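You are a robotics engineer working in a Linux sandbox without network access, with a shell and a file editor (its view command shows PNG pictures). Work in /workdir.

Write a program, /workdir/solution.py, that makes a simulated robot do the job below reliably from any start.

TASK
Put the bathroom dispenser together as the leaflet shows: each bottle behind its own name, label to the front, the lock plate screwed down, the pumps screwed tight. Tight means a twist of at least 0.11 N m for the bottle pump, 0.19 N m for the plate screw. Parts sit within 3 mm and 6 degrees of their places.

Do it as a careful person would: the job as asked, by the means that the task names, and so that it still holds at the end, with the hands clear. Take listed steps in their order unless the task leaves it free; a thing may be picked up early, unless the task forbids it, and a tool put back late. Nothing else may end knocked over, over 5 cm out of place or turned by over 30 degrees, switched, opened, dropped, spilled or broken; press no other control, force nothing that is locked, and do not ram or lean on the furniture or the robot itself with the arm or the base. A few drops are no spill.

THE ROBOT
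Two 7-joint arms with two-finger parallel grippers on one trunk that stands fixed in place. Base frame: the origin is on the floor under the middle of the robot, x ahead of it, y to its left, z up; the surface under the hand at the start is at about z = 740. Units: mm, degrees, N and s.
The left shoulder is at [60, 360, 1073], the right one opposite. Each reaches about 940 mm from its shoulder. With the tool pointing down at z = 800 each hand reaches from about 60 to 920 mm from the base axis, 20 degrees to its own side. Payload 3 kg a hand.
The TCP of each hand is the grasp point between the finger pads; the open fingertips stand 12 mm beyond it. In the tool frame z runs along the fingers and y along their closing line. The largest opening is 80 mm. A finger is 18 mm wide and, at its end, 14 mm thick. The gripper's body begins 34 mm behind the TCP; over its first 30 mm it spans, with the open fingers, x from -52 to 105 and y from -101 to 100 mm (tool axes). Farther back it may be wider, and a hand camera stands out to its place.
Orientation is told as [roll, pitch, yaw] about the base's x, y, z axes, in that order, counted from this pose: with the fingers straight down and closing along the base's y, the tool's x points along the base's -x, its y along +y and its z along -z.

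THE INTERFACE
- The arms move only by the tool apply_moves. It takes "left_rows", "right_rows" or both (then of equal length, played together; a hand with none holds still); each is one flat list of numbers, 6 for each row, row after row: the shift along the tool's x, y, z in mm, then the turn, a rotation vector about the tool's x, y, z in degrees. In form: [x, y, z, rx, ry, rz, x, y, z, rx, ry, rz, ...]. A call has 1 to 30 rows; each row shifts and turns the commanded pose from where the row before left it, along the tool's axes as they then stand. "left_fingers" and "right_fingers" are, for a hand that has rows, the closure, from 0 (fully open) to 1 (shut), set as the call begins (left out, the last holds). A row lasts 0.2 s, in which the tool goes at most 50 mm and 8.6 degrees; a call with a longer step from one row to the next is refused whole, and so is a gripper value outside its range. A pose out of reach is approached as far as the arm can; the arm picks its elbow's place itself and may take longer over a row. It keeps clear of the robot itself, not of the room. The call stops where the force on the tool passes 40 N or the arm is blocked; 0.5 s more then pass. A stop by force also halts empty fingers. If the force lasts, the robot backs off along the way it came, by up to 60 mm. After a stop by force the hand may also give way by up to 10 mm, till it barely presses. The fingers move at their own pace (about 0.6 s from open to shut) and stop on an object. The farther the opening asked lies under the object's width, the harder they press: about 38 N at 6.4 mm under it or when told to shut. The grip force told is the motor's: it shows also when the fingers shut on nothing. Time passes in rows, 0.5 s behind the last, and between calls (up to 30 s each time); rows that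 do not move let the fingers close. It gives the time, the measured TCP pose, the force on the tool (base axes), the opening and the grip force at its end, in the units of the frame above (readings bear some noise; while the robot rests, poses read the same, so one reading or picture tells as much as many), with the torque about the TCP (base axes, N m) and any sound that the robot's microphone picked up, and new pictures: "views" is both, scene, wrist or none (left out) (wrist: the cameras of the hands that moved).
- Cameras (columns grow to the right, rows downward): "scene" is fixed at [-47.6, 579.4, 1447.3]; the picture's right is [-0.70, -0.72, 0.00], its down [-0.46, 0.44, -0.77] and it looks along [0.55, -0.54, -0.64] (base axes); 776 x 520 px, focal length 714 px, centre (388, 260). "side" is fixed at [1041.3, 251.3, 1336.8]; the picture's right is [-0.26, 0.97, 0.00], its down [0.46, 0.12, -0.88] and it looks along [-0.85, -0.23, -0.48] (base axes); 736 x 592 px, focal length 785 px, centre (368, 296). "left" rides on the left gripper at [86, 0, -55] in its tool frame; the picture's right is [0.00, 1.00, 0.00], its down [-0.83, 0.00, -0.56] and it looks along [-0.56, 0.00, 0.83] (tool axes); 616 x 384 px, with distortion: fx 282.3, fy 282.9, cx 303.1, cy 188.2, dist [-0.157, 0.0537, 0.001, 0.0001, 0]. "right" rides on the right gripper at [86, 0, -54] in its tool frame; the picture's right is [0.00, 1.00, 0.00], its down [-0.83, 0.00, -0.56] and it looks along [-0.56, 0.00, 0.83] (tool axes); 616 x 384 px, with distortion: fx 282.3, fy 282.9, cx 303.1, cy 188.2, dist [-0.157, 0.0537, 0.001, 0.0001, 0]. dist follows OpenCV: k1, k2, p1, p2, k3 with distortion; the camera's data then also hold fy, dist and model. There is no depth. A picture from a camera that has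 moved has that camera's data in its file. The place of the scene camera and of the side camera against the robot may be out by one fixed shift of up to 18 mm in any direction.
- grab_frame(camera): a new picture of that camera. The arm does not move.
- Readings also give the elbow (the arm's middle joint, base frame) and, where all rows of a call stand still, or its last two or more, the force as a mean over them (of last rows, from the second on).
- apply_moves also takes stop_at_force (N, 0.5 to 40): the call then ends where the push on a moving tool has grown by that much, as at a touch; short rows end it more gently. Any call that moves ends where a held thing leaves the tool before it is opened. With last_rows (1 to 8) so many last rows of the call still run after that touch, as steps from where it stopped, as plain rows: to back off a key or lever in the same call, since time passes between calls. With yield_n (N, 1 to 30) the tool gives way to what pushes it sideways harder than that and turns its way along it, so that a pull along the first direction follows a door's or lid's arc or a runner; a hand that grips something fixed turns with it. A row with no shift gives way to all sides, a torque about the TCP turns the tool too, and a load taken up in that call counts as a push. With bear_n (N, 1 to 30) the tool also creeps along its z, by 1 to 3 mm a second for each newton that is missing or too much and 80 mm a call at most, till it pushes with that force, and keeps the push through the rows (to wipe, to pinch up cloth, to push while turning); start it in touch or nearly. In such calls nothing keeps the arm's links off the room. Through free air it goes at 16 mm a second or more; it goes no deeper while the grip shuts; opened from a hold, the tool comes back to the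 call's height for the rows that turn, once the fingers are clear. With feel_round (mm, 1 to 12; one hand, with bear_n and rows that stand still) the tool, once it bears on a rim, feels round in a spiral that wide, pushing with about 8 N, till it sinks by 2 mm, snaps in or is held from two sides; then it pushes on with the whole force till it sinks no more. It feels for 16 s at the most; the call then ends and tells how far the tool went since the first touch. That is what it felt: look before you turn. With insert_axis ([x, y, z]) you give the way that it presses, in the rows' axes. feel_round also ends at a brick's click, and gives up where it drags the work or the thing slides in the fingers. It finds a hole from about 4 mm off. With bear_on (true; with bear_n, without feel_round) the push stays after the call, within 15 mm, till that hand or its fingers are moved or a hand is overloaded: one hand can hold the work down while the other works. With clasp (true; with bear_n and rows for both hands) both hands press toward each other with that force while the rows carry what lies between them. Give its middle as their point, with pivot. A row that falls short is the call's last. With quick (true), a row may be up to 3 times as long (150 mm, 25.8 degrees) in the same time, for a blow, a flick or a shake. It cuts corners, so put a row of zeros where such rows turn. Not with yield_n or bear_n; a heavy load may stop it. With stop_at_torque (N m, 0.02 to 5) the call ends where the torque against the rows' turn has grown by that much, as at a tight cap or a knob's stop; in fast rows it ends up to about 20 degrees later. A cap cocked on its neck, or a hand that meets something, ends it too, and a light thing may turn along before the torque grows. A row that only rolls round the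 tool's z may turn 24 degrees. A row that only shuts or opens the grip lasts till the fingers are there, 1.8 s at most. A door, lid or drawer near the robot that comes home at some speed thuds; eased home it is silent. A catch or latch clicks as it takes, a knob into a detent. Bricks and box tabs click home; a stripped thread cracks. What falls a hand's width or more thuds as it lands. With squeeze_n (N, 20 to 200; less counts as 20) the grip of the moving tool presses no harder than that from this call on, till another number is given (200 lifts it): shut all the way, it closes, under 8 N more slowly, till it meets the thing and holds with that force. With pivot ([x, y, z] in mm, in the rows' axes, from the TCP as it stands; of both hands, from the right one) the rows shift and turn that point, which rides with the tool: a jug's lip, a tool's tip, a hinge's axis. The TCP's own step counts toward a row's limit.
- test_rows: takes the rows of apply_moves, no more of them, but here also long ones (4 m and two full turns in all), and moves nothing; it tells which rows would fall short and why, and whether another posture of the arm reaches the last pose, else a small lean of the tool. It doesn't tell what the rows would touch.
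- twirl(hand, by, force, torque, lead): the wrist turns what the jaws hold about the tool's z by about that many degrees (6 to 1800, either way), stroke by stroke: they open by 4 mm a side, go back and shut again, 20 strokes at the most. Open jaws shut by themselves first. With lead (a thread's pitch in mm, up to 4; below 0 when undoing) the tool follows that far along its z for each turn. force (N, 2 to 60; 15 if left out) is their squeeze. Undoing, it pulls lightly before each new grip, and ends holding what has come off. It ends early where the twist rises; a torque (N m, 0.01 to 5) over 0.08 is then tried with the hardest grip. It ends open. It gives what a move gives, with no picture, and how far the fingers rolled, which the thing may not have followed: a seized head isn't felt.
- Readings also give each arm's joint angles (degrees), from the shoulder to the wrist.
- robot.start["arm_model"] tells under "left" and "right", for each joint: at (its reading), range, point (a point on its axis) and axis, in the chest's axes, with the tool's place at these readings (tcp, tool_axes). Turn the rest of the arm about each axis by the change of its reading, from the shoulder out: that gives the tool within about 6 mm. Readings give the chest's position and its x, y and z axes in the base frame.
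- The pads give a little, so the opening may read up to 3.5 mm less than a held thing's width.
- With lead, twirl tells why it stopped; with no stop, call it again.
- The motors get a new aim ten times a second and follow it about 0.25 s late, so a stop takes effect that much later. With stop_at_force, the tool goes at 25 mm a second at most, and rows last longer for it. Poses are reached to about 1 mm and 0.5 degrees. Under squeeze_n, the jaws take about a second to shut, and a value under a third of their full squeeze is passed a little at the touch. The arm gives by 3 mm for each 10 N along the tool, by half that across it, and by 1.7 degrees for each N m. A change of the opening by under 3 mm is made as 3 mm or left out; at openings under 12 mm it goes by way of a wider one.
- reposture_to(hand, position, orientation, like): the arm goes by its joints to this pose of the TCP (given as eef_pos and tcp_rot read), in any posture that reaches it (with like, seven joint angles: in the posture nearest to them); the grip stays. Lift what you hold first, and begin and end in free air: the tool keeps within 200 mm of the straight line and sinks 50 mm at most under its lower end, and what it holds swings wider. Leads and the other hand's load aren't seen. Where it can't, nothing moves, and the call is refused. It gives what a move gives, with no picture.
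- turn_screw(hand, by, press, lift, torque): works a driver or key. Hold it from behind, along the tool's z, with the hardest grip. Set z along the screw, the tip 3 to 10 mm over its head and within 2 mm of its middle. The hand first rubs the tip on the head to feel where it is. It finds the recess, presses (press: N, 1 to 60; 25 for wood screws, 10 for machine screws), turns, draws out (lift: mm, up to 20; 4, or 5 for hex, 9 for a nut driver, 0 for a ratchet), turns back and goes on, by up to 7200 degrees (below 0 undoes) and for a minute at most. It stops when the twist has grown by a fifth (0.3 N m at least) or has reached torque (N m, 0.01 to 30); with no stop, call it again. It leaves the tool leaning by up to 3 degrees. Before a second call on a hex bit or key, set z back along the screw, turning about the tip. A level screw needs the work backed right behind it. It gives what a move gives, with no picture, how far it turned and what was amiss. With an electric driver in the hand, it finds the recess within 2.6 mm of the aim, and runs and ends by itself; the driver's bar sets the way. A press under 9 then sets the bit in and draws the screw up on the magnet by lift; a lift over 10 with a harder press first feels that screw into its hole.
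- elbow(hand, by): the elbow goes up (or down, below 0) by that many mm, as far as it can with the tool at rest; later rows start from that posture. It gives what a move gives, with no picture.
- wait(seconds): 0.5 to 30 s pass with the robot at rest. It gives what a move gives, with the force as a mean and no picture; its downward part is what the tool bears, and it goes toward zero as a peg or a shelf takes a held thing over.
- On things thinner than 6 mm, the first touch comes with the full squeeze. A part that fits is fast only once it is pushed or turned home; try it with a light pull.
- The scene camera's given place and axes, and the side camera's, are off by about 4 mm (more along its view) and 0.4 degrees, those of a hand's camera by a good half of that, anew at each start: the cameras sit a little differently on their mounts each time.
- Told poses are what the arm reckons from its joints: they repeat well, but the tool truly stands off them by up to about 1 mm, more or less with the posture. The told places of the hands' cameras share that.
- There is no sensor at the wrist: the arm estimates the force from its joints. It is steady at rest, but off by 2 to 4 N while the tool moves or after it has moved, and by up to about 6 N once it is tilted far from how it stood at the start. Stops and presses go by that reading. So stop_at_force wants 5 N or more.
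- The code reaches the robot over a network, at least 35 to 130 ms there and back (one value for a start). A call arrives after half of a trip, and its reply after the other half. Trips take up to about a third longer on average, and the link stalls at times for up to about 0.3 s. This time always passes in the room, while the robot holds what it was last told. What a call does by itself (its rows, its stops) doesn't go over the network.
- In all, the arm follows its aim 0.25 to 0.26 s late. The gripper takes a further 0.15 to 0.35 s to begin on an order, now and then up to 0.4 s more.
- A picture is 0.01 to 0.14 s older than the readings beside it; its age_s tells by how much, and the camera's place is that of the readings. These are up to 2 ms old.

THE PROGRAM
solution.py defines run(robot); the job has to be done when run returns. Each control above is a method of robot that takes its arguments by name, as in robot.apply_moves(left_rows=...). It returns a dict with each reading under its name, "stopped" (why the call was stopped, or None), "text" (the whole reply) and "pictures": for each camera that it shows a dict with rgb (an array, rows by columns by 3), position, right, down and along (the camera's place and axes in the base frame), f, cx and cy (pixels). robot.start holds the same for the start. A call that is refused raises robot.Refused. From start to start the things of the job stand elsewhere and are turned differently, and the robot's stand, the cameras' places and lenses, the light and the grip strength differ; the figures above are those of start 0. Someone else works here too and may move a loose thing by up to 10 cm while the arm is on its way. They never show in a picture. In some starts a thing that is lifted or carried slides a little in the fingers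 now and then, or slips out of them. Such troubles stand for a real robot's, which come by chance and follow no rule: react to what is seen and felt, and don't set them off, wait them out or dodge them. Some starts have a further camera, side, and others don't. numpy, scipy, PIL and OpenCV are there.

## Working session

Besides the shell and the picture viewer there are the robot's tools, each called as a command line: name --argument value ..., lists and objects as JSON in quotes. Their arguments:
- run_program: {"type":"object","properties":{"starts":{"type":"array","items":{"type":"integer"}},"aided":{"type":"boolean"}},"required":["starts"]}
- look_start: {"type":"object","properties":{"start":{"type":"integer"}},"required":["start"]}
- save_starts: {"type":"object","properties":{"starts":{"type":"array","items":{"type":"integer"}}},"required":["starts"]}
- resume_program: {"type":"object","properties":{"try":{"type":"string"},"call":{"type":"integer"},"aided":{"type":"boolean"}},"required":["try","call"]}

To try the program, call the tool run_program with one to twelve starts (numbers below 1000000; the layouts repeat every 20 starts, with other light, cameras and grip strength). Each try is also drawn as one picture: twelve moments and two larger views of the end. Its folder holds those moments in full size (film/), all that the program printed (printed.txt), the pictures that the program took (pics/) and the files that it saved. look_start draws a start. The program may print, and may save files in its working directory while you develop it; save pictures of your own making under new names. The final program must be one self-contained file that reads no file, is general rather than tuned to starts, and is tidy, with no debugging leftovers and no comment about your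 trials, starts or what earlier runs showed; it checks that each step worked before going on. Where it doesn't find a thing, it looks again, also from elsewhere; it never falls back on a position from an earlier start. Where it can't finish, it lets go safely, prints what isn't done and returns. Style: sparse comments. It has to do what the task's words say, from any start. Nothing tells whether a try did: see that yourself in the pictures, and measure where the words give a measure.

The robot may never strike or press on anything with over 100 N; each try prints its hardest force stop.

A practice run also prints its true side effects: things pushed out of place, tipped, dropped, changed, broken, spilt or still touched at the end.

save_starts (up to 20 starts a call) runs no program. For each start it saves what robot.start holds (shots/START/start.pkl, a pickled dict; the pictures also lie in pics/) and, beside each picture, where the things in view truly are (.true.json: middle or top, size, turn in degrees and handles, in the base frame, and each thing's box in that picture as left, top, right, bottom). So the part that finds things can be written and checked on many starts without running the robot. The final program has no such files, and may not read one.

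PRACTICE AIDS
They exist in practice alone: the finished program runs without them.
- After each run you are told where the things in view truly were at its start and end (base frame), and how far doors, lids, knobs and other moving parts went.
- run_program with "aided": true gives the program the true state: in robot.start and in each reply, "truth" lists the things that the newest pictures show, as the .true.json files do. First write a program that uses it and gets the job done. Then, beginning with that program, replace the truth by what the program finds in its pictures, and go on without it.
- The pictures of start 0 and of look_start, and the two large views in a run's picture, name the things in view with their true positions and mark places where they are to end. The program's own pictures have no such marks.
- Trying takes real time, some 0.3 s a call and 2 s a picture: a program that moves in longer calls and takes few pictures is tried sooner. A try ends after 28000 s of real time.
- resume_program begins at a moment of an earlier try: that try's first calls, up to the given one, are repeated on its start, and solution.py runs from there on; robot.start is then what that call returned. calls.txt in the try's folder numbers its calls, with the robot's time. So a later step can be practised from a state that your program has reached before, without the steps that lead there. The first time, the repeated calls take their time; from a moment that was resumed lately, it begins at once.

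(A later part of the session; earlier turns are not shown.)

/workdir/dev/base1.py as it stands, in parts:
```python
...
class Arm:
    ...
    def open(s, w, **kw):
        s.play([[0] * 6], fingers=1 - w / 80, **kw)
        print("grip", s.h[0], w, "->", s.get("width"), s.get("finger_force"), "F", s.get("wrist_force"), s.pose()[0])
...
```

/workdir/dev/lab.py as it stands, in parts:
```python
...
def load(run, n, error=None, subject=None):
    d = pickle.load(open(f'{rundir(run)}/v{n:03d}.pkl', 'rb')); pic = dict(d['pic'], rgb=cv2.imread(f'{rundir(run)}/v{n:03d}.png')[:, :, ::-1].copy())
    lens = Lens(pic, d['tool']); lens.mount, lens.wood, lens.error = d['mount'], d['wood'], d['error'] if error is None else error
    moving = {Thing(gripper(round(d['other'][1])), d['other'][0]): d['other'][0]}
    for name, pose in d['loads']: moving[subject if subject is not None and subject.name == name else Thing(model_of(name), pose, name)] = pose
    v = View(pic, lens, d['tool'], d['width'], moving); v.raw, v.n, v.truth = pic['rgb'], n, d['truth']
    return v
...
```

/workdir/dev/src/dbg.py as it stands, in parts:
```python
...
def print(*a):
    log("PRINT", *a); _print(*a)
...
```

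```bash
cd /workdir && cat dev/src/g_job.py
```

```text
# ---------------------------------------------------------------- moving things

APPROACH = 130.0
Plan = namedtuple("Plan", "cost hand grasp choice")


class Mover(Finder):
    """Chooses hands and grasps, and takes things up."""

    def plan(self, thing, targets=(), hands=None, start=None):
        """The easiest hand and grasp to take a thing to one of the target poses, or None."""
        obstacles, best = self.scene.obstacles(thing), Plan(np.inf, None, None, None)
        for hand in hands or [hand for hand in self.hands if not hand.load]:
            grasps = self.scene.grasps(thing)
            for grasp, cost in zip(grasps, hand.ease([compose(start or thing.pose, grasp.pose) for grasp in grasps], grasps, obstacles)):
                if cost + grasp.cost < best.cost:
                    poses = [compose(target, grasp.pose) for target in targets]
                    costs = cost + grasp.cost + (hand.ease(poses, [grasp] * len(poses), obstacles) if poses else np.zeros(1))
                    best = min(best, Plan(costs.min(), hand, grasp, costs.argmin()), key=lambda plan: plan.cost)
        return best if best.hand else None

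    def take(self, thing, plan):
        if not plan:
            raise Trouble(f"no hand can get at the {thing.name}")
        plan.hand.other.park()
        plan.hand.pick(thing, plan.grasp)
        return plan.hand

    def free_spots(self, thing):
        """Upright poses on open parts of the board, the nearest first."""
        obstacles = self.scene.obstacles(thing)
        spots = [self.board.at(*at) for at in lattice(np.linspace(-100, 100, 5), np.arange(-300, 301, 50), 0)]
        for spot in [at_height(thing.p, self.scene.floor)] + sorted(spots, key=lambda spot: norm(spot - thing.p)):
            on_board = np.all(np.abs(carry(inverse(self.board.pose), spot)[:2]) < (110, 315))
            poses = [upright(spot, yaw) for yaw in range(0, 360, 45)]
            poses = [pose for pose in poses if on_board and obstacles.clearance(thing.model, (spot + Z * 10, pose[1])) > 8]
            if poses:
                yield poses

    def set_down(self, hand, pose):
        hand.hover(lambda: pose, 15)
        if hand.lower(pose) > 4:
            raise Trouble(f"the {hand.load.name} met something on its way down")
        hand.release()

    def fetch(self, thing, targets, hands=None):
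        """Takes a thing up so that it can go to one of the targets, setting it down turned first if need be."""
        plan = self.plan(thing, targets, hands)
        if not plan and thing in self.bottles:
            for poses in self.free_spots(thing):
                poses = [pose for pose in poses if self.plan(thing, targets, hands, pose)]
                first = poses and self.plan(thing, poses)
                if first:
                    self.set_down(self.take(thing, first), poses[first.choice])
                    self.find(thing)
                    plan = self.plan(thing, targets, hands)
                    break
        self.take(thing, plan)
        return plan.choice

    def meetings(self, thing, grips):
        """Poses of a thing in mid-air for two hands at these poses in its frame, the easiest first."""
        axes = [grips[hand][1][:, 2] for hand in self.hands]
        middle = np.mean([grips[hand][0] for hand in self.hands], axis=0)
        level = Rotation.align_vectors([(0, 1, -1), (0, -1, -1)], axes)[0].as_matrix()
        poses = []
        for x, y, yaw, lean in itertools.product((380, 430, 480), (-60, 0, 60), (0, 25, -25), (0, 15, -15)):
            R = spin(Z * yaw) @ spin(X * lean) @ level
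            pose = vec(x, y, 0) - R @ middle, R
            parts = [Thing(thing.model, pose)] + [Thing(gripper(80), compose(pose, grips[hand])) for hand in self.hands]
            poses.append((pose[0] + Z * (self.scene.ceiling + 10 - min(part.corners[:, 2].min() for part in parts)), R))
        rooms = [hand.room([compose(compose(pose, grips[hand]), (-Z * back, LEVEL)) for pose in poses])
                 for hand in self.hands for back in (0, APPROACH)]
        leaflet = Obstacles([self.scene.leaflet], self.scene.floor)
        for room, pose in sorted(zip(np.min(rooms, axis=0), poses), key=lambda pair: -pair[0]):
            if room > 5 and all(leaflet.clearance(gripper(80), compose(pose, grip)) > 20 for grip in grips.values()):
                yield room, pose

    def hand_over(self, thing, grasps):
        """Passes a held thing to the other hand, which takes it by one of the grasps."""
        giver, taker = thing.carrier, thing.carrier.other
        held = inverse(thing.local)
        shapes = [Thing(gripper(opening), compose(held, (-Z * back, LEVEL)))
                  for opening, back in ((round(giver.width), 0), (giver.grasp.opening, 0), (giver.grasp.opening, 40))]
        obstacles = Obstacles(shapes, -np.inf)
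        options = []
        for grasp in grasps:
            gap = min(obstacles.clearance(gripper(grasp.opening), compose(grasp.pose, (-Z * back, LEVEL))) for back in (0, 30, 60))
            for room, pose in itertools.islice(self.meetings(thing, {giver: held, taker: grasp.pose}), int(gap > 3)):
                options.append((min(room, 25) + min(gap, 15) - 5 * grasp.cost, grasp, pose))
        if not options:
            raise Trouble(f"the {thing.name} can't be passed to the {taker.name} hand")
        _, grasp, pose = max(options, key=lambda option: option[0])

        def before(back):
            return compose(compose(thing.pose, grasp.pose), (-Z * back, LEVEL))

        taker.park()
        giver.reach(giver.holding_at(pose))
        taker.reach(before(APPROACH), grasp.opening)
        for back in (60, 0):
            taker.check(thing)
            if taker.sink(*before(back)):
                raise Trouble(f"the fingers met something on their way to the {thing.name}")
        taker.settle(*before(0))
        taker.close_on(thing, grasp)
        giver.load = None
        giver.grip(giver.grasp.opening)
        giver.shift(-giver.aim[1][:, 2] * APPROACH, step=20.0)
        giver.park()
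        taker.feel_load()

    def erect(self, thing, user):
        """Takes a lying thing by its side with one hand, and passes it end-on to the other."""
        self.take(thing, self.plan(thing, hands=[user.other]))
        self.hand_over(thing, thing.model.grasps)


# ---------------------------------------------------------------- the job

class Job(Mover):

    def pocket_of(self, bottle):
        return self.holder.seat(0, self.pocket[bottle], POCKET_FLOOR)

    def put_in(self, hand, target, height, watch, onto, slack=2.0):
        """Brings the load over its place, lowers it in and lets go."""
        hand.other.park()
        hand.hover(target, height, watch)
        gap = hand.lower(target())
        if gap > slack:
            gap = hand.feel_in(target())
        if gap > slack:
            raise Trouble(f"the {hand.load.name} stays {gap:.0f} mm above its place")
        hand.release(onto)

    def seat_bottle(self, bottle, hands=None):
        if not bottle.held:
            self.find(bottle)
            self.read_label(bottle)
            self.fetch(bottle, [self.pocket_of(bottle)], hands)
        hand = bottle.carrier
        hand.other.park()
        if not self.confirm(self.holder, hand):
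            self.find(self.holder)
        self.put_in(hand, lambda: self.pocket_of(bottle), POCKET_RIM - POCKET_FLOOR + 10, self.holder, self.holder)
        view = self.look_at_side(bottle, 0)
        if not self.scene.shows(bottle, [view]):
            raise Trouble(f"the {bottle.name} does not stand in its pocket")
        bottle.pose = self.pocket_of(bottle)
        if self.faces(bottle, [view]).get(0, 1) < PRINTED / 2:
            self.labelled.discard(bottle)
            raise Trouble(f"the {bottle.name} does not show its label")

    def plate_seats(self):
        return [compose(self.holder.pose, upright((0, 0, POST_HEIGHT), yaw)) for yaw in (0, 180)]

    def lay_plate(self):
        hand = self.plate.carrier
        hand.other.park()
        if not self.confirm(self.holder, hand):
            self.find(self.holder)
        choice = int(self.plate.R[:, 0] @ self.holder.R[:, 0] < 0)
        self.put_in(hand, lambda: self.plate_seats()[choice], POCKET_FLOOR + BOTTLE_HEIGHT - POST_HEIGHT + 8, None, self.holder, 3.5)
        self.plate.pose = self.plate_seats()[choice]
        if not self.confirm(self.plate):
            raise Trouble("the lock plate does not lie on its posts")

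    def insert_screw(self, screw, y):
        def seat(yaw):
            return compose(self.plate.pose, upright((0, y, PLATE_THICKNESS + SCREW_LOOSE), yaw))

        yaws = range(0, 360, 30)
        if not screw.held:
            self.find(screw)
            self.yaw = yaws[self.fetch(screw, [seat(yaw) for yaw in yaws])]
        yaw = self.yaw
        self.put_in(screw.carrier, lambda: seat(yaw), SCREW_LENGTH - SCREW_LOOSE + 5, self.plate, self.plate)
        if not self.confirm(screw):
            raise Trouble("the screw does not stand in its hole")

    def stroke(self, hand, at):
        """The yaw at which a clockwise stroke can begin over a point, and how far it can go."""
        yaws = sorted(hand.yaw_for(at, wrist) for wrist in (-180, 90))
        return yaws[1], yaws[1] - yaws[0]

    def drive(self, screw):
        hand = self.driver.carrier
        yaw, sweep = self.stroke(hand, screw.p)
        for stroke in range(14):
            tip = carry(self.driver.local, DRIVER_TIP)
            R = pointing(yaw)
            if stroke == 0:
                hand.reach((screw.p + Z * 12 - R @ tip, R))
            view = hand.view()
            hand.check(self.driver, view)
            hand.check(screw, view)
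            tip = carry(self.driver.local, DRIVER_TIP)
            hand.settle(screw.p + Z * 3, R, tip)
            hand.play([STILL] * 4, bear_n=10)
            log("   down", hand.point(tip) - screw.p); st(hand)
            stopped = hand.roll(sweep, pivot=tip, bear_n=10, stop_at_torque=0.45)
            log("   turned", hand.point(tip) - screw.p, vs_truth(screw)); st(hand)
            if stopped:
                hand.play([STILL] * 3, bear_n=10); st(hand, "static")
            screw.pose = at_height(screw.p, hand.point(tip)[2] + 2), screw.R
            hand.play([[0, 0, -10, 0, 0, 0], STILL])
            if stopped:
                break
            hand.roll(-sweep, pivot=tip)
        hand.go(hand.above(hand.aim))

    def mount_pump(self, pump, bottle):
        def seat():
            return bottle.at(0, 0, BOTTLE_HEIGHT + PUMP_LOOSE), self.holder.R

        if not pump.held:
            self.find(pump)
            self.fetch(pump, [seat()])
        hand = pump.carrier
        hand.hover(seat, PUMP_TUBE - PUMP_LOOSE + 10, bottle)
        hand.sink(*hand.holding_at((seat()[0] + Z * 36, seat()[1])))
        gap = hand.lower(seat())
        if gap > 2.5:
            gap = hand.feel_in(seat())
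        if gap > 2.5:
            raise Trouble(f"the pump stays {gap:.0f} mm above the neck")
        start = self.holder.yaw + 180 * (hand is self.right)
        for stroke in range(4):
            turn = wrap(start - swing_twist(hand.aim[1])[1] - 90) + 90
            if turn > 45:
                hand.grip(66)
                hand.roll(-turn)
                hand.settle(at_height(seat()[0], hand.pose[0][2]), pointing(start))
                hand.grip(0, 30)
            hand.play([STILL] * 2, bear_n=4)
            hand.roll(180 + 25 * (stroke == 3), bear_n=4)
            hand.play([STILL] * 3, bear_n=4); st(hand, "stroke")
        pump.pose = bottle.at(0, 0, BOTTLE_HEIGHT + PUMP_TIGHT), self.holder.R
        hand.grasp = hand.grasp._replace(opening=66)
        hand.release(bottle)
        self.confirm(pump)

    def attempt(self, step, *arguments):
        for _ in range(3):
            try:
                return step(*arguments)
            except Trouble as trouble:
                print(f"Trying again: {trouble}.")
                self.recover()
        raise Trouble("gave up")

    def recover(self):
        for hand in self.hands:
            if hand.load and hand.width < 0.5 * hand.grasp.width:
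                hand.lose()
            hand.go(hand.above(hand.aim), step=15.0)

    def take_plate(self):
        self.find(self.plate)
        self.fetch(self.plate, self.plate_seats(), [self.right])

    def take_driver(self):
        if not self.driver.held:
            self.find(self.driver)
            self.home = self.driver.pose
            self.take(self.driver, self.plan(self.driver, hands=[self.left]))
            self.side = self.left.grasp
        self.hand_over(self.driver, DRIVER.grasps)

    def return_driver(self):
        if self.driver.carrier is self.right:
            self.hand_over(self.driver, [self.side])
        self.set_down(self.left, self.home)
        self.confirm(self.driver)

    def assemble(self):
        self.survey()
        first, middle, last = sorted(self.bottles, key=self.pocket.get)
        self.attempt(self.seat_bottle, first)
        self.attempt(self.seat_bottle, last)
        self.attempt(self.take_plate)
        self.attempt(self.seat_bottle, middle)
        self.attempt(self.lay_plate)
        for screw, y in zip(sorted(self.screws, key=lambda screw: screw.lies), sorted(POSTS)):
            self.attempt(self.insert_screw, screw, y)
        self.attempt(self.take_driver)
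        for screw in self.screws:
            self.attempt(self.drive, screw)
        self.attempt(self.return_driver)
        for pump, bottle in zip(sorted(self.pumps, key=lambda pump: pump.lies), (first, middle, last)):
            if not pump.lies:
                self.attempt(self.mount_pump, pump, bottle)
        for hand in self.hands:
            hand.park()
```

```bash
cd /workdir && cat dev/src/d_vision.py
```

```text
# ---------------------------------------------------------------- vision

# log(green / red) and log(blue / green), counted from the board's wood
HUES = {"wood": (0, 0), "shadow": (-0.08, -0.15), "plain": (0.21, 0.37), "table": (0.41, 0.28),
        "green": (0.66, 0.15), "orange": (-0.17, -0.42), "yellow": (0.15, -0.24)}
PAD_THICKNESS = 9.4
GOOD_MATCH, SURE_MATCH = 0.45, 0.75
PRINTED = 0.09
# How far a thing may be off its expected pose: three shifts, three turns.
FLAT = vec(20, 20, 0, 0, 0, 20)
LYING = vec(20, 20, 1, 10, 2, 20)
IN_HAND = vec(3, 0.2, 3, 0.2, 4, 0.3)
IN_OTHER_HAND = vec(4, 3, 4, 0.5, 4, 0.5)


def ramp(value, low, high):
    return np.clip((value - low) / (high - low), 0, 1)


def sample(image, pixels):
    shape = pixels.shape[:-1]
    flat = np.float32(pixels).reshape(-1, 2)
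    pad = np.vstack([flat, np.zeros((256 - len(flat) % 256, 2), np.float32)]).reshape(-1, 256, 2)
    values = cv2.remap(image, pad, None, cv2.INTER_LINEAR, borderMode=cv2.BORDER_REPLICATE)
    return values.reshape(-1, *image.shape[2:])[:len(flat)].reshape(shape + image.shape[2:])


def camera_pose(picture):
    axes = np.column_stack([picture[k] for k in ("right", "down", "along")])
    return vec(*picture["position"]), Rotation.from_matrix(axes).as_matrix()


class Lens:
    """One hand's camera, with what is learned about it: the error of its mount, and how it sees the wood."""

    def __init__(self, picture, tool):
        self.mount = compose(inverse(tool), camera_pose(picture))
        self.focal, self.centre = vec(picture["f"], picture.get("fy", picture["f"])), vec(picture["cx"], picture["cy"])
        self.distortion = picture.get("dist", [0] * 5)
        self.size = vec(*picture["rgb"].shape[1::-1])
        self.error = np.zeros(6)
        self.wood = None

    def project(self, local):
        depth = np.maximum(local[..., 2], 0.4 * np.linalg.norm(local, axis=-1))
        x, y = local[..., 0] / depth, local[..., 1] / depth
        k1, k2, p1, p2, k3 = self.distortion
        r2 = x * x + y * y
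        gain = 1 + r2 * (k1 + r2 * (k2 + r2 * k3))
        x, y = x * gain + 2 * p1 * x * y + p2 * (r2 + 2 * x * x), y * gain + p1 * (r2 + 2 * y * y) + 2 * p2 * x * y
        return np.stack([x, y], -1) * self.focal + self.centre


class Sight:
    """What a hand's camera takes in with the tool at a pose. `moving` maps things in the way to their poses."""

    def __init__(self, lens, tool, opening, moving):
        self.lens, self.opening = lens, opening
        self.hand = Thing(gripper(round(opening), False), tool)
        self.moving = {thing: Thing(thing.model, pose) for thing, pose in moving.items()}

    @property
    def eye(self):
        return compose(compose(self.hand.pose, self.lens.mount), (self.lens.error[:3], spin(self.lens.error[3:])))

    def project(self, points):
        origin, axes = self.eye
        return self.lens.project((points - origin) @ axes)

    def framed(self, pixels, margin=3):
        return np.all((pixels > margin) & (pixels < self.lens.size - margin), axis=-1)

    def blinds(self, others, subject=None):
        moving = [copy for thing, copy in self.moving.items() if thing is not subject]
        return [self.hand, *moving, *(thing for thing in others if thing is not subject)]

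    def sees(self, points, others=(), subject=None, grow=1.0):
        seen, origin = self.framed(self.project(points)), self.eye[0]
        for thing in self.blinds(others, subject):
            if seen.any():
                seen[seen] = ~thing.hides(origin, points[seen], grow)
        return seen


class View(Sight):
    """A picture, with a map for each colour."""

    def __init__(self, picture, lens, tool, opening, moving):
        super().__init__(lens, (tool[0], camera_pose(picture)[1] @ lens.mount[1].T), opening, moving)
        smooth = cv2.GaussianBlur(np.float32(picture["rgb"]), (0, 0), 0.8) + 3
        red, green, blue = smooth.transpose(2, 0, 1)
        warm = (green > 0.6 * red) & (green < 0.88 * red) & (blue > 0.45 * green) & (blue < 0.78 * green) & (red > 50)
        if lens.wood is None or warm.mean() > 0.2:
            lens.wood = np.median(smooth[warm], axis=0) if warm.any() else vec(150, 115, 74)
        self.rgb = np.float32(smooth / lens.wood[1])
        logs = np.log(smooth / lens.wood)
        self.shade = np.float32(logs[..., 1])
        a, b = logs[..., 1] - logs[..., 0], logs[..., 2] - logs[..., 1]
        cost = np.stack([2 * (a - u) ** 2 + (b - v) ** 2 for u, v in HUES.values()]) / 0.04
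        odds = np.exp(cost.min(0) - cost)
        black = ramp(-self.shade, 1.1, 1.5)
        maps = {name: share * (1 - black) for name, share in zip(HUES, odds / odds.sum(0))}
        maps["wood"] += maps.pop("shadow")
        maps["dark"] = np.maximum(maps["plain"] * ramp(-self.shade, 0.0, 0.5), black)
        maps["light"] = maps["plain"] * ramp(self.shade, -0.3, 0.15)
        maps["grey"] = maps["plain"] + black
        self.maps = {name: np.float32(share) for name, share in maps.items()}

    def open_area(self, others):
        area = np.ones(self.shade.shape, np.uint8)
        for thing in self.blinds(others):
            for solid in thing.model.solids:
                corners = carry(thing.pose, solid.corners)
                pixels = self.project(np.vstack([corners, (corners + corners[::-1]) / 2]))
                if solid is not PALM and self.framed(pixels, -150).any():
                    cv2.fillConvexPoly(area, cv2.convexHull(np.int32(pixels)), 0)
        return np.float32(cv2.erode(area, np.ones((3, 3), np.uint8)))


def share_of(colour, points, views, others=(), subject=None):
    """The colour's share at those of the points that the views show."""
    shares = [sample(view.maps[colour], view.project(points))[view.sees(points, others, subject)] for view in views]
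    return np.concatenate(shares)


def nozzle_yaw(pose, views, others=()):
    """The turn of a standing pump at which every view shows its nozzle; the least turn where they can't tell."""
    def darkness(yaw):
        points = carry(compose(pose, upright((0, 0, 0), yaw)), NOZZLE)
        shares = [share_of("dark", points, [view], others) for view in views]
        return min((share.mean() for share in shares if len(share)), default=0) - 0.2 * ramp(abs(yaw), 0, 30)

    return max(range(-180, 180, 6), key=darkness)


def lettering(view, points):
    """How much dark print a grid of points shows."""
    patch = sample(view.shade, view.project(points))
    return float(np.percentile(cv2.morphologyEx(patch, cv2.MORPH_BLACKHAT, np.ones((9, 9))), 92))


def search(model, stance, views, centre, half, others=(), best=3):
    """Slides the model's spots over the level plane through `centre`. Returns the likeliest poses."""
    spots = [(colour, weight / len(points), point)
             for colour, weight, points in model.spots for point in points @ stance.tilt.T]
    radius = max(norm(point[:2]) for _, _, point in spots)
    cell = float(np.clip(radius / 50, 1.5, 5))
    pad = int(radius / cell) + 2
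    nx, ny = (int(h / cell) for h in half)
    grid = lattice(np.arange(-nx - pad, nx + pad + 1), np.arange(-ny - pad, ny + pad + 1), 0) * cell
    grid = grid.reshape(2 * (nx + pad) + 1, -1, 3) + centre + Z * stance.height
    areas = [view.open_area(others) for view in views]

    @lru_cache(None)
    def layer(colour, z):
        total, count = 0.03, 0.1
        for view, area in zip(views, areas):
            pixels = view.project(grid + Z * z)
            seen = sample(area, pixels) * view.framed(pixels)
            total, count = total + seen * sample(view.maps[colour], pixels), count + seen
        return np.float32(total / count)

    top = np.full((2 * nx + 1, 2 * ny + 1), -9, np.float32)
    top_yaw = np.zeros_like(top)
    for yaw in stance.yaws:
        score, R = np.zeros_like(top), spin(Z * yaw)
        for colour, weight, point in spots:
            i, j = pad + np.rint((R @ point)[:2] / cell).astype(int)
            score += weight * layer(colour, 3 * round(point[2] / 3))[i:i + 2 * nx + 1, j:j + 2 * ny + 1]
        top_yaw[score > top] = yaw
        top = np.maximum(top, score)
    poses = []
    for _ in range(best):
        i, j = np.unravel_index(top.argmax(), top.shape)
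        poses.append((grid[i + pad, j + pad], spin(Z * top_yaw[i, j]) @ stance.tilt))
        cv2.circle(top, (int(j), int(i)), 4, -9, -1)
    return poses


def outline(thing, view, others=()):
    """Visible points of a thing's edges in its own frame, their outward directions in the picture, their tones."""
    pose = thing.pose
    to_camera = compose(inverse(view.eye), pose)
    eye = inverse(to_camera)[0]
    loops = [(rim, tone, None) for rim, tone in thing.model.rims]
    for solid in thing.model.solids:
        local = carry(to_camera, solid.corners)
        if solid.outlined and local[:, 2].min() > 5:
            hull = cv2.convexHull(np.float32(1000 * local[:, :2] / local[:, 2:]), returnPoints=False)[:, 0]
            loops.append((solid.corners[hull], solid.tone, solid))
    found = [(np.zeros((0, 3)), np.zeros((0, 2)), np.zeros(0))]
    for loop, tone, owner in loops:
        loop = np.vstack([loop, loop[:1]])
        pixels = view.lens.project(carry(to_camera, loop))
        run = np.concatenate([[0], np.cumsum(np.linalg.norm(np.diff(pixels, axis=0), axis=1))])
        n = int(np.clip(run[-1] / 3, 16, 150))
        marks = (np.arange(n) + 0.5) / n * run[-1]
        points, before, after = (np.column_stack([np.interp((marks + d) % run[-1], run, loop[:, k]) for k in range(3)])
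                                 for d in (0, -1, 1))
        along = unit(view.lens.project(carry(to_camera, after)) - view.lens.project(carry(to_camera, before)) + 1e-9)
        turning = np.sign(np.sum(pixels[:-1, 0] * pixels[1:, 1] - pixels[1:, 0] * pixels[:-1, 1]))
        keep = np.ones(n, bool)
        for solid in thing.model.solids:
            if solid is not owner:
                alike = owner is not None and solid.colour == owner.colour
                keep &= ~solid.crossed(eye, points, far=9 if alike else 1, grow=0.6 if alike else -0.3)
        found.append((points[keep], turning * along[keep, ::-1] * (1, -1), np.full(keep.sum(), tone)))
    points, outward, tones = (np.concatenate(column) for column in zip(*found))
    seen = view.sees(carry(pose, points), others, thing)
    return points[seen], outward[seen], tones[seen]


def seams(view):
    """The outline of the lines where the black pads meet the fingers."""
    y = view.opening / 2 + PAD_THICKNESS
    points = np.vstack([lattice(np.linspace(-7, 6, 16), (-y, y), -5), lattice(9, (-y, y), np.linspace(-3, 8, 16))])
    ahead = points + np.repeat([X, -Z], 32, axis=0)
    along = unit(view.project(carry(view.hand.pose, ahead)) - view.project(carry(view.hand.pose, points)))
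    across = along[:, ::-1] * (1, -1)
    return points, across * np.sign(across[:, :1] * points[:, 1:2]), -np.ones(len(points))


def nearest_edges(view, pixels, outward, tones, reach):
    """For each outline point: how far off the likeliest edge lies, and how strong it is."""
    steps = np.arange(-reach - 1, reach + 1.01, 0.5)
    profile = sample(view.rgb, pixels[:, None] + steps[:, None] * outward[:, None])
    drop = profile[:, :-2] - profile[:, 2:]
    strength = np.select([tones[:, None] > 0, tones[:, None] < 0],
                         [1.3 * drop[..., 2], -0.8 * (drop[..., 0] + drop[..., 1])], np.linalg.norm(drop, axis=-1))
    left, middle, right = strength[:, :-2], strength[:, 1:-1], strength[:, 2:]
    peaks = np.where((middle >= left) & (middle >= right), np.maximum(middle, 0), 0)
    k = (np.sqrt(peaks) * np.exp(-0.5 * (steps[2:-2] / reach) ** 2)).argmax(1)
    rows = np.arange(len(k))
    left, middle, right = left[rows, k], middle[rows, k], right[rows, k]
    between = np.clip((right - left) / (2 * (2 * middle - left - right) + 1e-6), -0.5, 0.5)
    return steps[2:-2][k] + 0.5 * between, peaks[rows, k]


def fit(thing, views, others=(), play=FLAT, frame=LEVEL, reaches=(6, 4, 3, 2, 2), lens=None):
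    """Moves a thing till its edges lie on those in the views. Returns how well they match, from 0 to 1.

    `play` is how far it may shift and turn along the frame's axes. With `lens`, that one's mount is corrected too.
    """
    p, R = thing.pose
    spread = np.concatenate([play, [2, 2, 4, 0.3, 0.3, 0.3] if lens else []])
    free = np.flatnonzero(spread)
    x = np.concatenate([np.zeros(6), lens.error if lens else []])

    def misses(x):
        thing.pose = p + frame @ x[:3], spin(frame @ x[3:6]) @ R
        if lens:
            lens.error = x[6:].copy()
        return np.concatenate([((view.project(carry(owner.pose, points)) - edges) * outward).sum(1)
                               for owner, view, points, outward, edges in pairs])

    for reach in reaches:
        seen = [(thing, view, *outline(thing, view, others)) for view in views]
        count = sum(len(entry[2]) for entry in seen)
        if lens:
            seen += [(view.hand, view, *seams(view)) for view in views]
        pairs, weights = [], []
        for owner, view, points, outward, tones in seen:
            world = carry(owner.pose, points)
            near = 170 / np.linalg.norm(world - view.eye[0], axis=1, keepdims=True)
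            pixels, zoom = view.project(world), np.clip(near, 1, 3 if owner is thing else 1)
            offset, strength = nearest_edges(view, pixels, outward * zoom, tones, reach)
            pairs.append((owner, view, points, outward / zoom, pixels + offset[:, None] * outward * zoom))
            weights.append(ramp(strength, 0.02, 0.10))
        weights, miss = np.concatenate(weights), misses(x)
        J = np.column_stack([(misses(x + 0.01 * np.eye(len(x))[k]) - miss) / 0.01 for k in free])
        step, stiffness = np.zeros(len(free)), spread[free] ** -2.0
        for _ in range(6):
            w = weights / (1 + ((miss + J @ step) / (0.3 * reach)) ** 2)
            step = -np.linalg.solve(J.T * w @ J + np.diag(stiffness), J.T * w @ miss + stiffness * x[free])
        x[free] += step
        good = weights * (np.abs(misses(x)) < 1.2)
    colours = np.concatenate([share_of(colour, carry(thing.pose, points), views, others, thing)
                              for colour, weight, points in thing.model.spots if weight > 0])
    thing.match = good[:count].sum() / max(count, 10) * ramp((colours.sum() + 0.3) / (len(colours) + 1), 0.08, 0.3)
    return thing.match
```

```bash
cd /workdir && cat dev/src/f_finder.py dev/src/dbg.py dev/e14.py dev/mk.sh dev/lab.py dev/show.py; ls; ls runs 2>/dev/null | tail -5
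```

```text
# ---------------------------------------------------------------- finding things

class Finder:
    """Knows the parts of the job, and finds them with the hands' cameras."""

    def __init__(self, link):
        self.scene = scene = Scene()
        self.hands = self.right, self.left = Hand(link, "right", scene), Hand(link, "left", scene)
        self.left.other, self.right.other = self.right, self.left
        self.board = scene.board
        self.holder, self.plate = scene.add(HOLDER, "holder"), scene.add(PLATE, "lock plate")
        self.driver = scene.add(DRIVER, "screwdriver")
        self.bottles = [scene.add(model, f"{name} bottle") for name, model in BOTTLES.items()]
        self.screws = [scene.add(SCREW, "screw") for _ in POSTS]
        self.pumps = [scene.add(PUMP, "pump") for _ in POCKETS]
        self.pocket, self.labelled = {}, set()

    def survey(self):
        for hand in self.hands:
            hand.park()
        self.find_board()
        for hand, zones in ((self.right, [(-220, self.pumps)]),
                            (self.left, [(230, self.bottles), (70, [self.driver, *self.screws])])):
            self.calibrate(hand)
            views = []
            for y, things in zones:
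                centre = self.board.at(0, y, 0)
                views += self.scan(hand, centre)
                for thing in things:
                    thing.pose = upright(centre)
                    self.spot(thing, views, centre, (160, 190))
            for bottle in self.bottles:
                if bottle.found and not bottle.lies and self.scene.refit(bottle, views) > GOOD_MATCH:
                    self.judge_label(bottle, views)
        self.read_tags()

    def overview(self, hand, at):
        hand.other.park()
        hand.reach(hand.viewpoint(at, 470, 0, 22))
        return hand.view()

    def find_board(self):
        for hand, y in ((self.right, -80), (self.left, 120), (self.right, -250), (self.left, -40)):
            centre = vec(480, y, self.scene.floor)
            views = [self.overview(hand, centre)]
            if self.spot(self.board, views, centre, (220, 260)):
                self.scene.fixtures.found = self.scene.leaflet.found = True
                if all(self.spot(thing, views, self.board.p, (150, 340)) for thing in (self.holder, self.plate)):
                    return
        raise Trouble("the board with the holder and the plate was not found")

    def calibrate(self, hand):
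        """Corrects the camera's mount from views of the plate from opposite sides."""
        for _ in range(3):
            views = [self.overview(hand, self.plate.p)]
            if self.scene.refit(self.plate, views) < GOOD_MATCH / 2:
                self.spot(self.plate, views, self.board.p, (150, 340))
            for yaw in (0, -170 * hand.side):
                hand.reach(hand.viewpoint(self.plate.at(20, 0, 10), 240, yaw))
                views.append(hand.view())
            height = self.plate.p[2]
            if fit(self.plate, views, self.scene.resting(), FLAT + vec(0, 0, 5, 0, 0, 0), LEVEL,
                   (8, 6, 4, 3, 2, 2, 2), hand.lens) > GOOD_MATCH:
                rise = (self.plate.p[2] - height) * (1 if hand is self.right else 0.5)
                self.plate.pose = at_height(self.plate.p, height), self.plate.R
                self.scene.floor += rise
                for thing in (self.board, *self.scene.things):
                    if not thing.carrier:
                        thing.pose = thing.p + Z * rise, thing.R
                for thing in (self.board, self.holder):
                    self.scene.refit(thing, views)
                return
            hand.lens.error = np.zeros(6)
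        raise Trouble(f"the {hand.name} camera did not show the plate clearly")

    def read_tags(self):
        """Gives each bottle the pocket whose name tag has its colour."""
        tags = {y: carry(self.holder.seat(0, y, 0), NAME_TAG) - 0.5 * self.holder.R[:, 0] for y in POCKETS}
        hand = self.looker(self.holder.p)
        views = [hand.look_at(np.vstack(list(tags.values())), self.holder, facing=-self.holder.R[:, 0])]
        share = {(bottle, y): share_of(bottle.model.solids[0].colour, tags[y], views).mean()
                 for bottle in self.bottles for y in POCKETS}
        order = max(itertools.permutations(POCKETS), key=lambda ys: sum(share[pair] for pair in zip(self.bottles, ys)))
        self.pocket = dict(zip(self.bottles, order))

    def looker(self, point):
        """The hand that is to look at a point. The other one makes room."""
        hand = min(self.hands, key=lambda h: norm(point - h.shoulder) + 250 * bool(h.load) + 0.2 * norm(point - h.aim[0]))
        hand.other.park()
        return hand

    def scan(self, hand, centre):
        area = centre + lattice(np.linspace(-120, 120, 5), np.linspace(-100, 100, 5), 15)
        views = []
        for _ in range(3):
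            views.append(hand.look_at(area, unlike=views, distances=(280, 330)))
        return views

    def seats(self, thing):
        """The places made for a thing: what would carry it, and where."""
        if thing in self.pumps:
            seats = [(self.board, (*at, STAND_HEIGHT + PUMP_STANDING)) for at in STANDS]
            return seats + [(bottle, (0, 0, BOTTLE_HEIGHT + PUMP_LOOSE)) for bottle in self.bottles if bottle.carrier is self.holder]
        if thing in self.screws:
            seats = [(self.board, (*at, BLOCK_HEIGHT + SCREW_HEAD)) for at in SCREW_HOLES]
            return seats + [(self.plate, (0, y, PLATE_THICKNESS + SCREW_LOOSE)) for y in POSTS if self.plate.carrier is self.holder]
        if thing in self.bottles:
            return [(self.holder, (0, y, POCKET_FLOOR)) for y in POCKETS]
        return [(self.holder, (0, 0, POST_HEIGHT))] if thing is self.plate else []

    def spot(self, thing, views, centre, half=(160, 140)):
        """Searches the views for a thing: in its seats, and anywhere on the board. Returns whether it shows."""
        best = GOOD_MATCH, thing.carrier, thing.local
        thing.found = False
        self.labelled.discard(thing)
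        others = [other for other in self.scene.resting() if not other.rides_on(thing)]
        seated = [(carrier, carrier.seat(*at)) for carrier, at in self.seats(thing)
                  if np.all(np.abs(carrier.at(*at) - centre)[:2] < half)]
        if thing in self.pumps:
            seated = [(carrier, compose(pose, upright((0, 0, 0), nozzle_yaw(pose, views, others)))) for carrier, pose in seated]
        ranked = zip(*[search(thing.model, stance, views, at_height(centre, self.scene.floor), half, others)
                       for stance in thing.model.stances])
        for guesses in [seated, *([(None, pose) for pose in poses] for poses in ranked)]:
            for thing.carrier, pose in guesses:
                thing.pose = pose
                match = self.scene.refit(thing, views)
                taken = any(other.model is thing.model and norm(other.p - thing.p) < 9 for other in others)
                buried = not thing.carrier and any(other.contains(thing.marks, 3) for other in others)
                if match > best[0] and not taken and not buried:
                    best, thing.found = (match, thing.carrier, thing.local), True
            if best[0] > SURE_MATCH:
                break
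        thing.match, thing.carrier, thing.local = best
        return thing.found

    def confirm(self, thing, hand=None):
        """Looks at a thing where it should be. Returns whether it is there."""
        hand = hand or self.looker(thing.p)
        return self.scene.shows(thing, [hand.look_at(thing.marks, thing)])

    def find(self, thing):
        if thing.found and self.confirm(thing):
            return
        thing.found = False
        zones = sorted((self.board.at(0, y, 0) for y in (-220, 0, 220)), key=lambda zone: norm(zone - thing.p))
        for centre in [at_height(thing.middle, self.scene.floor), *zones]:
            if self.spot(thing, self.scan(self.looker(centre), centre), centre) and self.confirm(thing):
                return
        thing.found = False
        raise Trouble(f"the {thing.name} was not found")

    def faces(self, bottle, views):
        """For each side of a bottle that the views show, how much print it bears."""
        found = {}
        for yaw, view in itertools.product(SIDES, views):
            pose = compose(bottle.pose, upright((0, 0, 0), yaw))
            points = carry(pose, LABEL)
            few = points[::4, ::4].reshape(-1, 3)
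            facing = unit(few.mean(0) - view.eye[0]) @ pose[1][:, 0]
            if facing > 0.3 and view.sees(few, self.scene.resting(), bottle).mean() > 0.9:
                found[yaw] = max(found.get(yaw, 0), lettering(view, points))
        return found

    def judge_label(self, bottle, views):
        """Turns a bottle's frame so that the label is on its -x side, if the views tell. Returns the unseen sides."""
        faces = self.faces(bottle, views)
        unseen = [yaw for yaw in SIDES if yaw not in faces]
        printed = max(faces.values(), default=0) > PRINTED
        if printed or len(unseen) <= 1:
            yaw = max(faces, key=faces.get) if printed or not unseen else unseen[0]
            bottle.pose = compose(bottle.pose, upright((0, 0, 0), yaw))
            self.labelled.add(bottle)
        return unseen

    def look_at_side(self, bottle, yaw):
        pose = compose(bottle.pose, upright((0, 0, 0), yaw))
        points = carry(pose, LABEL[::6, ::6].reshape(-1, 3))
        return self.looker(bottle.p).look_at(points, bottle, facing=-pose[1][:, 0])

    def read_label(self, bottle):
        views, unseen = [], SIDES
        for yaw in sorted(SIDES, key=lambda yaw: abs(wrap(bottle.yaw + yaw - 180))):
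            if bottle not in self.labelled and yaw in unseen:
                views.append(self.look_at_side(bottle, yaw))
                unseen = self.judge_label(bottle, views)
        if bottle not in self.labelled:
            bottle.pose = compose(bottle.pose, upright((0, 0, 0), unseen[0]))
            self.labelled.add(bottle)


import pickle, builtins, time as _time, os, traceback
np.set_printoptions(suppress=True, precision=1, linewidth=220)
_print = builtins.print
DBG = dict(link=None, truth={}, n=0, job=None, quiet=0)
def log(*a):
    with open("log.txt", "a") as f: _print("%4.0f" % DBG["t"] if "t" in DBG else "", *a, file=f)
def print(*a):
    log("PRINT", *a); _print(*a)
_call = Link.call
def _logged(self, control, **a):
    DBG["link"] = self; DBG["calls"] = DBG.get("calls", 0) + 1
    r = _call(self, control, **a); DBG["t"] = r["time"]
    for l in r["text"].split("\n"):
        if l and not l.startswith(("time", "left_", "right_", "chest", "left joints", "right joints", "stops so far")) and "picture" not in l: log("   >>", l[:130])
    if r.get("pictures") and r.get("truth"): DBG["truth"] = r["truth"]
    return r
Link.call = _logged
TNAME = {"board": "board", "holder": "holder", "lock plate": "lock plate", "screwdriver": "driver", "screw": "plate screw", "pump": "pump"}
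def vs_truth(t):
    key = TNAME.get(t.name, t.name.split()[0])
    c = t.middle if t.name != "board" else t.p
    T = [q for q in DBG["truth"] if key in q["name"]]
    if not T: return ""
    q = min(T, key=lambda q: norm(vec(*q["centre"]) - c)); e = c - q["centre"]
    if t.name == "board": e[2] = 0
    return "| err %5.1f %5.1f %5.1f tyaw %d tilt %d" % (*e, wrap(q["yaw"] + 90), q["tilt"])
def tilt_of(t): return np.degrees(np.arccos(np.clip(t.R[2, 2], -1, 1)))
_fit = fit
def fit(thing, views, *a, **k):
    p0, R0 = thing.pose
    m = _fit(thing, views, *a, **k)
    log("  fit %-10s m%.2f v%s" % (thing.name[:10], m, ",".join(str(getattr(v, "n", "?")) for v in views)), thing.p, "yaw %.1f tilt %.1f" % (heading(thing.R[:, 2]) if thing.lies else thing.yaw, tilt_of(thing)), "d", thing.p - p0, "%.1f" % norm(rotvec_of(thing.R @ R0.T)), "HELD" if thing.held else "", vs_truth(thing))
    with open("fits.pkl", "ab") as f: pickle.dump(dict(views=[v.n for v in views], name=thing.name, before=(p0, R0), after=thing.pose, match=m, held=thing.carrier.name if thing.held else None, error=views[0].lens.error, t=DBG.get("t"),
        others=[(o.name, o.pose) for o in DBG["job"].scene.resting(thing)], truth=DBG["truth"]), f)
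    return m
_view = Hand.view
def _v(self):
    v = _view(self); DBG["n"] += 1; v.n = DBG["n"]; pic = dict(self.link.now["pictures"][self.name])
    cv2.imwrite("v%03d.png" % v.n, pic.pop("rgb")[:, :, ::-1])
    pickle.dump(dict(pic=pic, arm=self.name, tool=self.pose, width=self.width, mount=self.lens.mount, wood=self.lens.wood, error=self.lens.error, truth=self.link.now.get("truth"), other=(self.other.pose, self.other.width),
        loads=[(h.load.name, h.load.pose) for h in (self, self.other) if h.load]), open("v%03d.pkl" % v.n, "wb"))
    log(" view", v.n, self.name, self.pose[0], self.read("tcp_rot"), "q", np.round(self.read("joint angles")).astype(int), "elb", np.round(self.read("elbow")).astype(int))
    return v
Hand.view = _v
def st(arm, tag=""):
    log(tag, arm.name[0], arm.pose[0], arm.read("tcp_rot"), "F", arm.read("wrist_force"), "Tz", arm.read("torque")[2], "w", arm.width)
def traced(cls, *names, state=False):
    for name in names:
        def wrap_(f, name=name):
            def g(self, *a, **k):
                if not state: log("#", name, *[getattr(x, "name", "") for x in a], "call", DBG.get("calls"))
                r = f(self, *a, **k)
                if state: st(self, "  %s -> %s" % (name, np.round(r, 1) if isinstance(r, float) else r))
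                return r
            return g
        if hasattr(cls, name): setattr(cls, name, wrap_(getattr(cls, name)))
_init = Finder.__init__
def _i(self, link):
    DBG["job"] = self; _init(self, link)
Finder.__init__ = _i
_faces = Finder.faces
def _f(self, b, views):
    r = _faces(self, b, views); log("  faces", b.name, "yaw %.0f" % b.yaw, {k: round(v, 2) for k, v in r.items()}, vs_truth(b)); return r
Finder.faces = _f
traced(Finder, "survey", "calibrate", "find", "spot", "read_label", "read_tags")
traced(Hand, "pick", "hover", "release")
traced(Hand, "sink", "close_on", "lower", state=True)
traced(Mover, "hand_over", "set_down", "fetch")
traced(Job, "seat_bottle", "lay_plate", "insert_screw", "drive", "mount_pump")
traced(Hand, "feel_in", state=True)
_plan = Mover.plan
def _p(self, thing, *a, **k):
    t0 = _time.process_time(); r = _plan(self, thing, *a, **k)
    log("  plan", thing.name, r and ("%.2f" % r.cost, r.hand.name, "yaw %.0f" % swing_twist(compose(thing.pose, r.grasp.pose)[1])[1], r.grasp.pose[0], int(r.choice)), "%.1fs" % (_time.process_time() - t0)); return r
Mover.plan = _p
def run(robot):
    job = Job(Link(robot))
    try:
        job.assemble()
    except Exception:
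        log(traceback.format_exc()); _print(traceback.format_exc()[-300:])
#!/bin/bash
# builds solution.py: sources, then the given extra files
cd /workdir; cat dev/src/[a-z]_*.py "$@" > solution.py; python3 -m py_compile solution.py && wc -l solution.py
# offline bench: loads the sources and the views and fits that a dev run saved
import os; os.environ['OMP_NUM_THREADS']='1'; os.environ['OPENBLAS_NUM_THREADS']='1'
import glob, pickle, sys, time
import numpy as np
np.set_printoptions(suppress=True, precision=2, linewidth=220)
SRC = sorted(glob.glob('/workdir/dev/src/[a-z]_*.py'))
exec(compile(''.join(open(f).read() for f in SRC), 'src', 'exec'), globals())
def model_of(name):
    if name.endswith(' bottle'): return BOTTLES[name[:-7]]
    return {'board': BOARD, 'stands': FIXTURES, 'leaflet': LEAFLET, 'holder': HOLDER, 'lock plate': PLATE, 'screwdriver': DRIVER, 'screw': SCREW, 'pump': PUMP}[name]
def rundir(r): return sorted(glob.glob(f'/workdir/runs/{r}*'))[-1] if '_' in str(r) else sorted(glob.glob(f'/workdir/runs/*_start{r}'))[-1]
def fits(run):
    out = []
    with open(rundir(run) + '/fits.pkl', 'rb') as f:
        while True:
            try: out.append(pickle.load(f))
            except EOFError: return out
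def load(run, n, error=None, subject=None):
    d = pickle.load(open(f'{rundir(run)}/v{n:03d}.pkl', 'rb')); pic = dict(d['pic'], rgb=cv2.imread(f'{rundir(run)}/v{n:03d}.png')[:, :, ::-1].copy())
    lens = Lens(pic, d['tool']); lens.mount, lens.wood, lens.error = d['mount'], d['wood'], d['error'] if error is None else error
    moving = {Thing(gripper(round(d['other'][1])), d['other'][0]): d['other'][0]}
    for name, pose in d['loads']: moving[subject if subject is not None and subject.name == name else Thing(model_of(name), pose, name)] = pose
    v = View(pic, lens, d['tool'], d['width'], moving); v.raw, v.n, v.truth = pic['rgb'], n, d['truth']
    return v
def replay(run, f, when='after'):
    t = Thing(model_of(f['name']), f[when], f['name'])
    return t, [load(run, n, f['error'], t if f['held'] else None) for n in f['views']], [Thing(model_of(n), p, n) for n, p in f['others']]
def grid(ims, cols, out, sc=1):
    H = max(i.shape[0] for i in ims); W = max(i.shape[1] for i in ims); rows = (len(ims) + cols - 1) // cols
    M = np.zeros((rows * (H + 2), cols * (W + 2), 3), np.uint8)
    for k, i in enumerate(ims):
        if i.ndim == 2: i = np.dstack([i] * 3)
        M[k // cols * (H + 2):k // cols * (H + 2) + i.shape[0], k % cols * (W + 2):k % cols * (W + 2) + i.shape[1]] = i
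    if sc != 1: M = cv2.resize(M, None, fx=sc, fy=sc, interpolation=cv2.INTER_AREA if sc < 1 else cv2.INTER_CUBIC)
    cv2.imwrite('/workdir/viz/' + out, M[:, :, ::-1])
def draw(view, things, sc=2, crop=None, others=(), size=None, text='', gain=1):
    im = cv2.resize(np.uint8(np.clip(view.raw * float(gain), 0, 255)), None, fx=sc, fy=sc, interpolation=cv2.INTER_CUBIC)
    for t in things:
        P, n, tone = outline(t, view, [o for o in (*things, *others) if o is not t])
        for u, k in zip(view.project(carry(t.pose, P)), tone):
            cv2.circle(im, tuple(np.int32(((u + .5) * sc - .5) * 16)), 14, {0: (255, 0, 255), 1: (255, 0, 0), -1: (0, 255, 255)}[int(k)], -1, cv2.LINE_AA, 4)
    if crop is not None:
        u = np.int32(view.project(vec(*crop)) * sc); w, h = size or (300, 300)
        im = np.pad(im, ((2000, 2000), (2000, 2000), (0, 0)))[2000 + u[1] - h // 2:2000 + u[1] + h // 2, 2000 + u[0] - w // 2:2000 + u[0] + w // 2]
    im = np.ascontiguousarray(im[::-1, ::-1])
    if text: cv2.putText(im, text, (3, 14), cv2.FONT_HERSHEY_SIMPLEX, 0.45, (255, 255, 255), 1, cv2.LINE_AA)
    return im
def classes(view):
    col = dict(wood=(150, 100, 40), table=(150, 220, 200), green=(0, 200, 0), orange=(255, 100, 0), yellow=(255, 255, 0), dark=(0, 0, 200), light=(255, 255, 255))
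    return np.uint8(np.clip(sum(view.maps[k][..., None] * vec(*c) for k, c in col.items()), 0, 255) * (0.5 + 0.5 * view.open_area([])[..., None]))[::-1, ::-1]
def resid(thing, view, others=(), reach=2):
    p, o, t = outline(thing, view, others); px = view.project(carry(thing.pose, p)); off, s = nearest_edges(view, px, o, t, reach)
    return p, off * np.linalg.norm(carry(thing.pose, p) - view.eye[0], axis=1) / 282, s
# show.py run view[:name] ... : overlays of the fits made on those views
exec(open('/workdir/dev/lab.py').read())
run=sys.argv[1]; F=fits(run); ims=[]; sc=float(os.environ.get('SC',1)); size=os.environ.get('SIZE'); gain=float(os.environ.get('GAIN',1))
for a in sys.argv[2:]:
    n,_,name=a.partition(':'); n=int(n)
    fs=[f for f in F if n in f['views'] and name in f['name']]
    if not fs: ims.append(draw(load(run,n),[],sc=sc,text=str(n),gain=gain)); continue
    last={f['name']:f for f in fs}; ts=[]; 
    held=[f for f in last.values() if f['held']]
    T={k:Thing(model_of(k),f['after'],k) for k,f in last.items()}
    v=load(run,n,fs[-1]['error'],T[held[0]['name']] if held else None)
    o=[Thing(model_of(k),p,k) for k,p in fs[-1]['others'] if k not in T or (k in('screw','pump'))]
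    t=T[fs[-1]['name']]
    at=t.at(*eval(os.environ['AT'])) if 'AT' in os.environ else t.middle
    ims.append(draw(v,list(T.values()) if not os.environ.get('RAW') else [],sc=sc,others=o,crop=at if size else None,size=size and tuple(map(int,size.split('x'))),text='%d %s'%(n,' '.join('%s %.2f'%(k[:6],f['match']) for k,f in last.items())),gain=gain))
grid(ims,int(os.environ.get('COLS',2)),'m1.png')
__pycache__
dev
pics
runs
shots
solution.py
start0
viz
021_start21
021_start25
021_start26
021_start29
022_start25
```

```bash
cd /workdir && ls shots | tr '\n' ' '; ls shots/0 shots/0/pics; python3 - <<'E'
import json,pickle
T=json.load(open('shots/10/pics/000_scene.true.json'))
T=T if isinstance(T,list) else T.get('things',T)
for t in T: print({k:v for k,v in t.items() if k not in('box',)})
s=pickle.load(open('shots/10/start.pkl','rb')); print(s.keys())
E
ls dev/t*.py; head -30 dev/t7.py
```

```text
0 1 10 11 12 13 14 15 16 17 18 19 2 3 4 5 6 7 8 9 shots/0:
pics
start.pkl

shots/0/pics:
000_left.json
000_left.png
000_left.true.json
000_right.json
000_right.png
000_right.true.json
000_scene.json
000_scene.png
000_scene.true.json
000_side.json
000_side.png
000_side.true.json
{'name': 'shampoo dispenser bottle', 'centre': [366.0, 266.0, 817.0], 'size': [50.0, 50.0, 134.0], 'yaw': -163.0, 'tilt': 0, 'foot_top_z': [750.0, 884.0]}
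{'name': 'shower gel dispenser bottle', 'centre': [498.0, 240.0, 817.0], 'size': [50.0, 50.0, 134.0], 'yaw': -90.0, 'tilt': 0, 'foot_top_z': [750.0, 884.0]}
{'name': 'lotion dispenser bottle', 'centre': [400.0, 158.0, 817.0], 'size': [50.0, 50.0, 134.0], 'yaw': -26.0, 'tilt': 0, 'foot_top_z': [750.0, 884.0]}
{'name': 'lock plate', 'centre': [408.0, -50.0, 764.0], 'size': [268.0, 44.0, 5.0], 'yaw': -90.0, 'tilt': 0, 'foot_top_z': [762.0, 767.0]}
{'name': 'bottle pump', 'centre': [351.0, -255.0, 823.0], 'size': [33.0, 46.0, 137.0], 'yaw': -90.0, 'tilt': 0, 'foot_top_z': [755.0, 892.0]}
{'name': 'bottle pump', 'centre': [395.0, -316.0, 764.0], 'size': [33.0, 46.0, 137.0], 'yaw': -94.0, 'tilt': 90, 'foot_top_z': [739.0, 788.0]}
{'name': 'bottle pump', 'centre': [481.0, -275.0, 823.0], 'size': [33.0, 46.0, 137.0], 'yaw': -90.0, 'tilt': 0, 'foot_top_z': [755.0, 892.0]}
{'name': 'plate screw', 'centre': [338.0, 137.0, 753.0], 'size': [9.0, 9.0, 16.0], 'yaw': 128.0, 'tilt': 78, 'foot_top_z': [746.0, 761.0]}
{'name': 'plate screw', 'centre': [354.0, 50.0, 753.0], 'size': [9.0, 9.0, 16.0], 'yaw': 142.0, 'tilt': 78, 'foot_top_z': [746.0, 761.0]}
{'name': 'dispenser leaflet', 'centre': [685.0, -50.0, 873.0], 'size': [420.0, 193.0, 265.0], 'yaw': -90.0, 'tilt': 0, 'foot_top_z': [740.0, 1005.0]}
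{'name': 'dispenser holder', 'centre': [513.0, -50.0, 811.0], 'size': [272.0, 84.0, 122.0], 'yaw': -90.0, 'tilt': 0, 'foot_top_z': [750.0, 872.0]}
dict_keys(['stopped', 'text', 'time', 'left_eef_pos', 'left_tcp_rot', 'left_wrist_force', 'left_torque', 'left_width', 'left_finger_force', 'left_joint angles', 'left_elbow', 'right_eef_pos', 'right_tcp_rot', 'right_wrist_force', 'right_torque', 'right_width', 'right_finger_force', 'right_joint angles', 'right_elbow', 'chest position', 'chest axes', 'pictures', 'arm_model'])
dev/t1.py
dev/t2.py
dev/t3.py
dev/t4.py
dev/t5.py
dev/t6.py
dev/t7.py
dev/tune.py
import os; os.environ['OMP_NUM_THREADS']='1'; os.environ['OPENBLAS_NUM_THREADS']='1'
exec(open('/workdir/dev/lab.py').read())
keep=pickle.load(open('/tmp/pumps.pkl','rb'))
def clearance(pose,solids,cloud):
    local=carry(inverse(pose),cloud)
    return min(min(s.distance(local).min() for s in solids), min(carry(pose,s.corners)[:,2].min() for s in solids)-750+5)
for run,(B,st,ly) in keep.items():
    if run[-2:] in ('29','34'): continue
    for i,pose in enumerate(ly):
        things=[Thing(FIXTURES,upright(B)),Thing(HOLDER,upright(B+(85,0,0))),Thing(LEAFLET,upright(B)),Thing(DRIVER,(B+(-100,42,16.2),spin(X*92.8))),Thing(PLATE,upright(B+(85,0,122)))]+[Thing(BOTTLES['green'],upright(B+(85,y,12))) for y in POCKETS]+[Thing(PUMP,q) for j,q in enumerate(ly) if j!=i]+[Thing(PUMP,upright(B+(85,y,148))) for y in POCKETS[:len(st)]]
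        cloud=np.vstack([carry(t.pose,t.model.cloud) for t in things]); cloud=cloud[np.linalg.norm(cloud-pose[0],axis=1)<200]; cloud=cloud[::2]
        ax=pose[1][:,2]; h=heading(ax); out=[]
        for z,op,up,base in ((-7,42,4,0),(-27,24,8,0),(-55,16,8,0),(-80,16,8,0),(-102,16,8,0),(-6.5,30,23.5,90)):
            best=(-99,); S=HAND_BODY+fingers(op)
            for skew,roll,pitch,flip in itertools.product((0,-12,12,-24,24),(0,-12,12),(0,-15,15,-30,30),(0,180)):
                R=hand(h+flip+base+skew,pitch)@spin(X*roll); p=carry(pose,Z*z)+Z*up
                c=clearance((p,R),S,cloud)
                if min(c,5)>min(best[0],5): c=min([c]+[clearance((p+Z*d,R),S,cloud) for d in (20,40,70)])
                if min(c,5)>min(best[0],5): best=(c,skew,roll,pitch)
            out.append('%d: %4.1f %3d %3d %3d'%(z,*best))
        print(run[-2:],' | '.join(out),flush=True)
```

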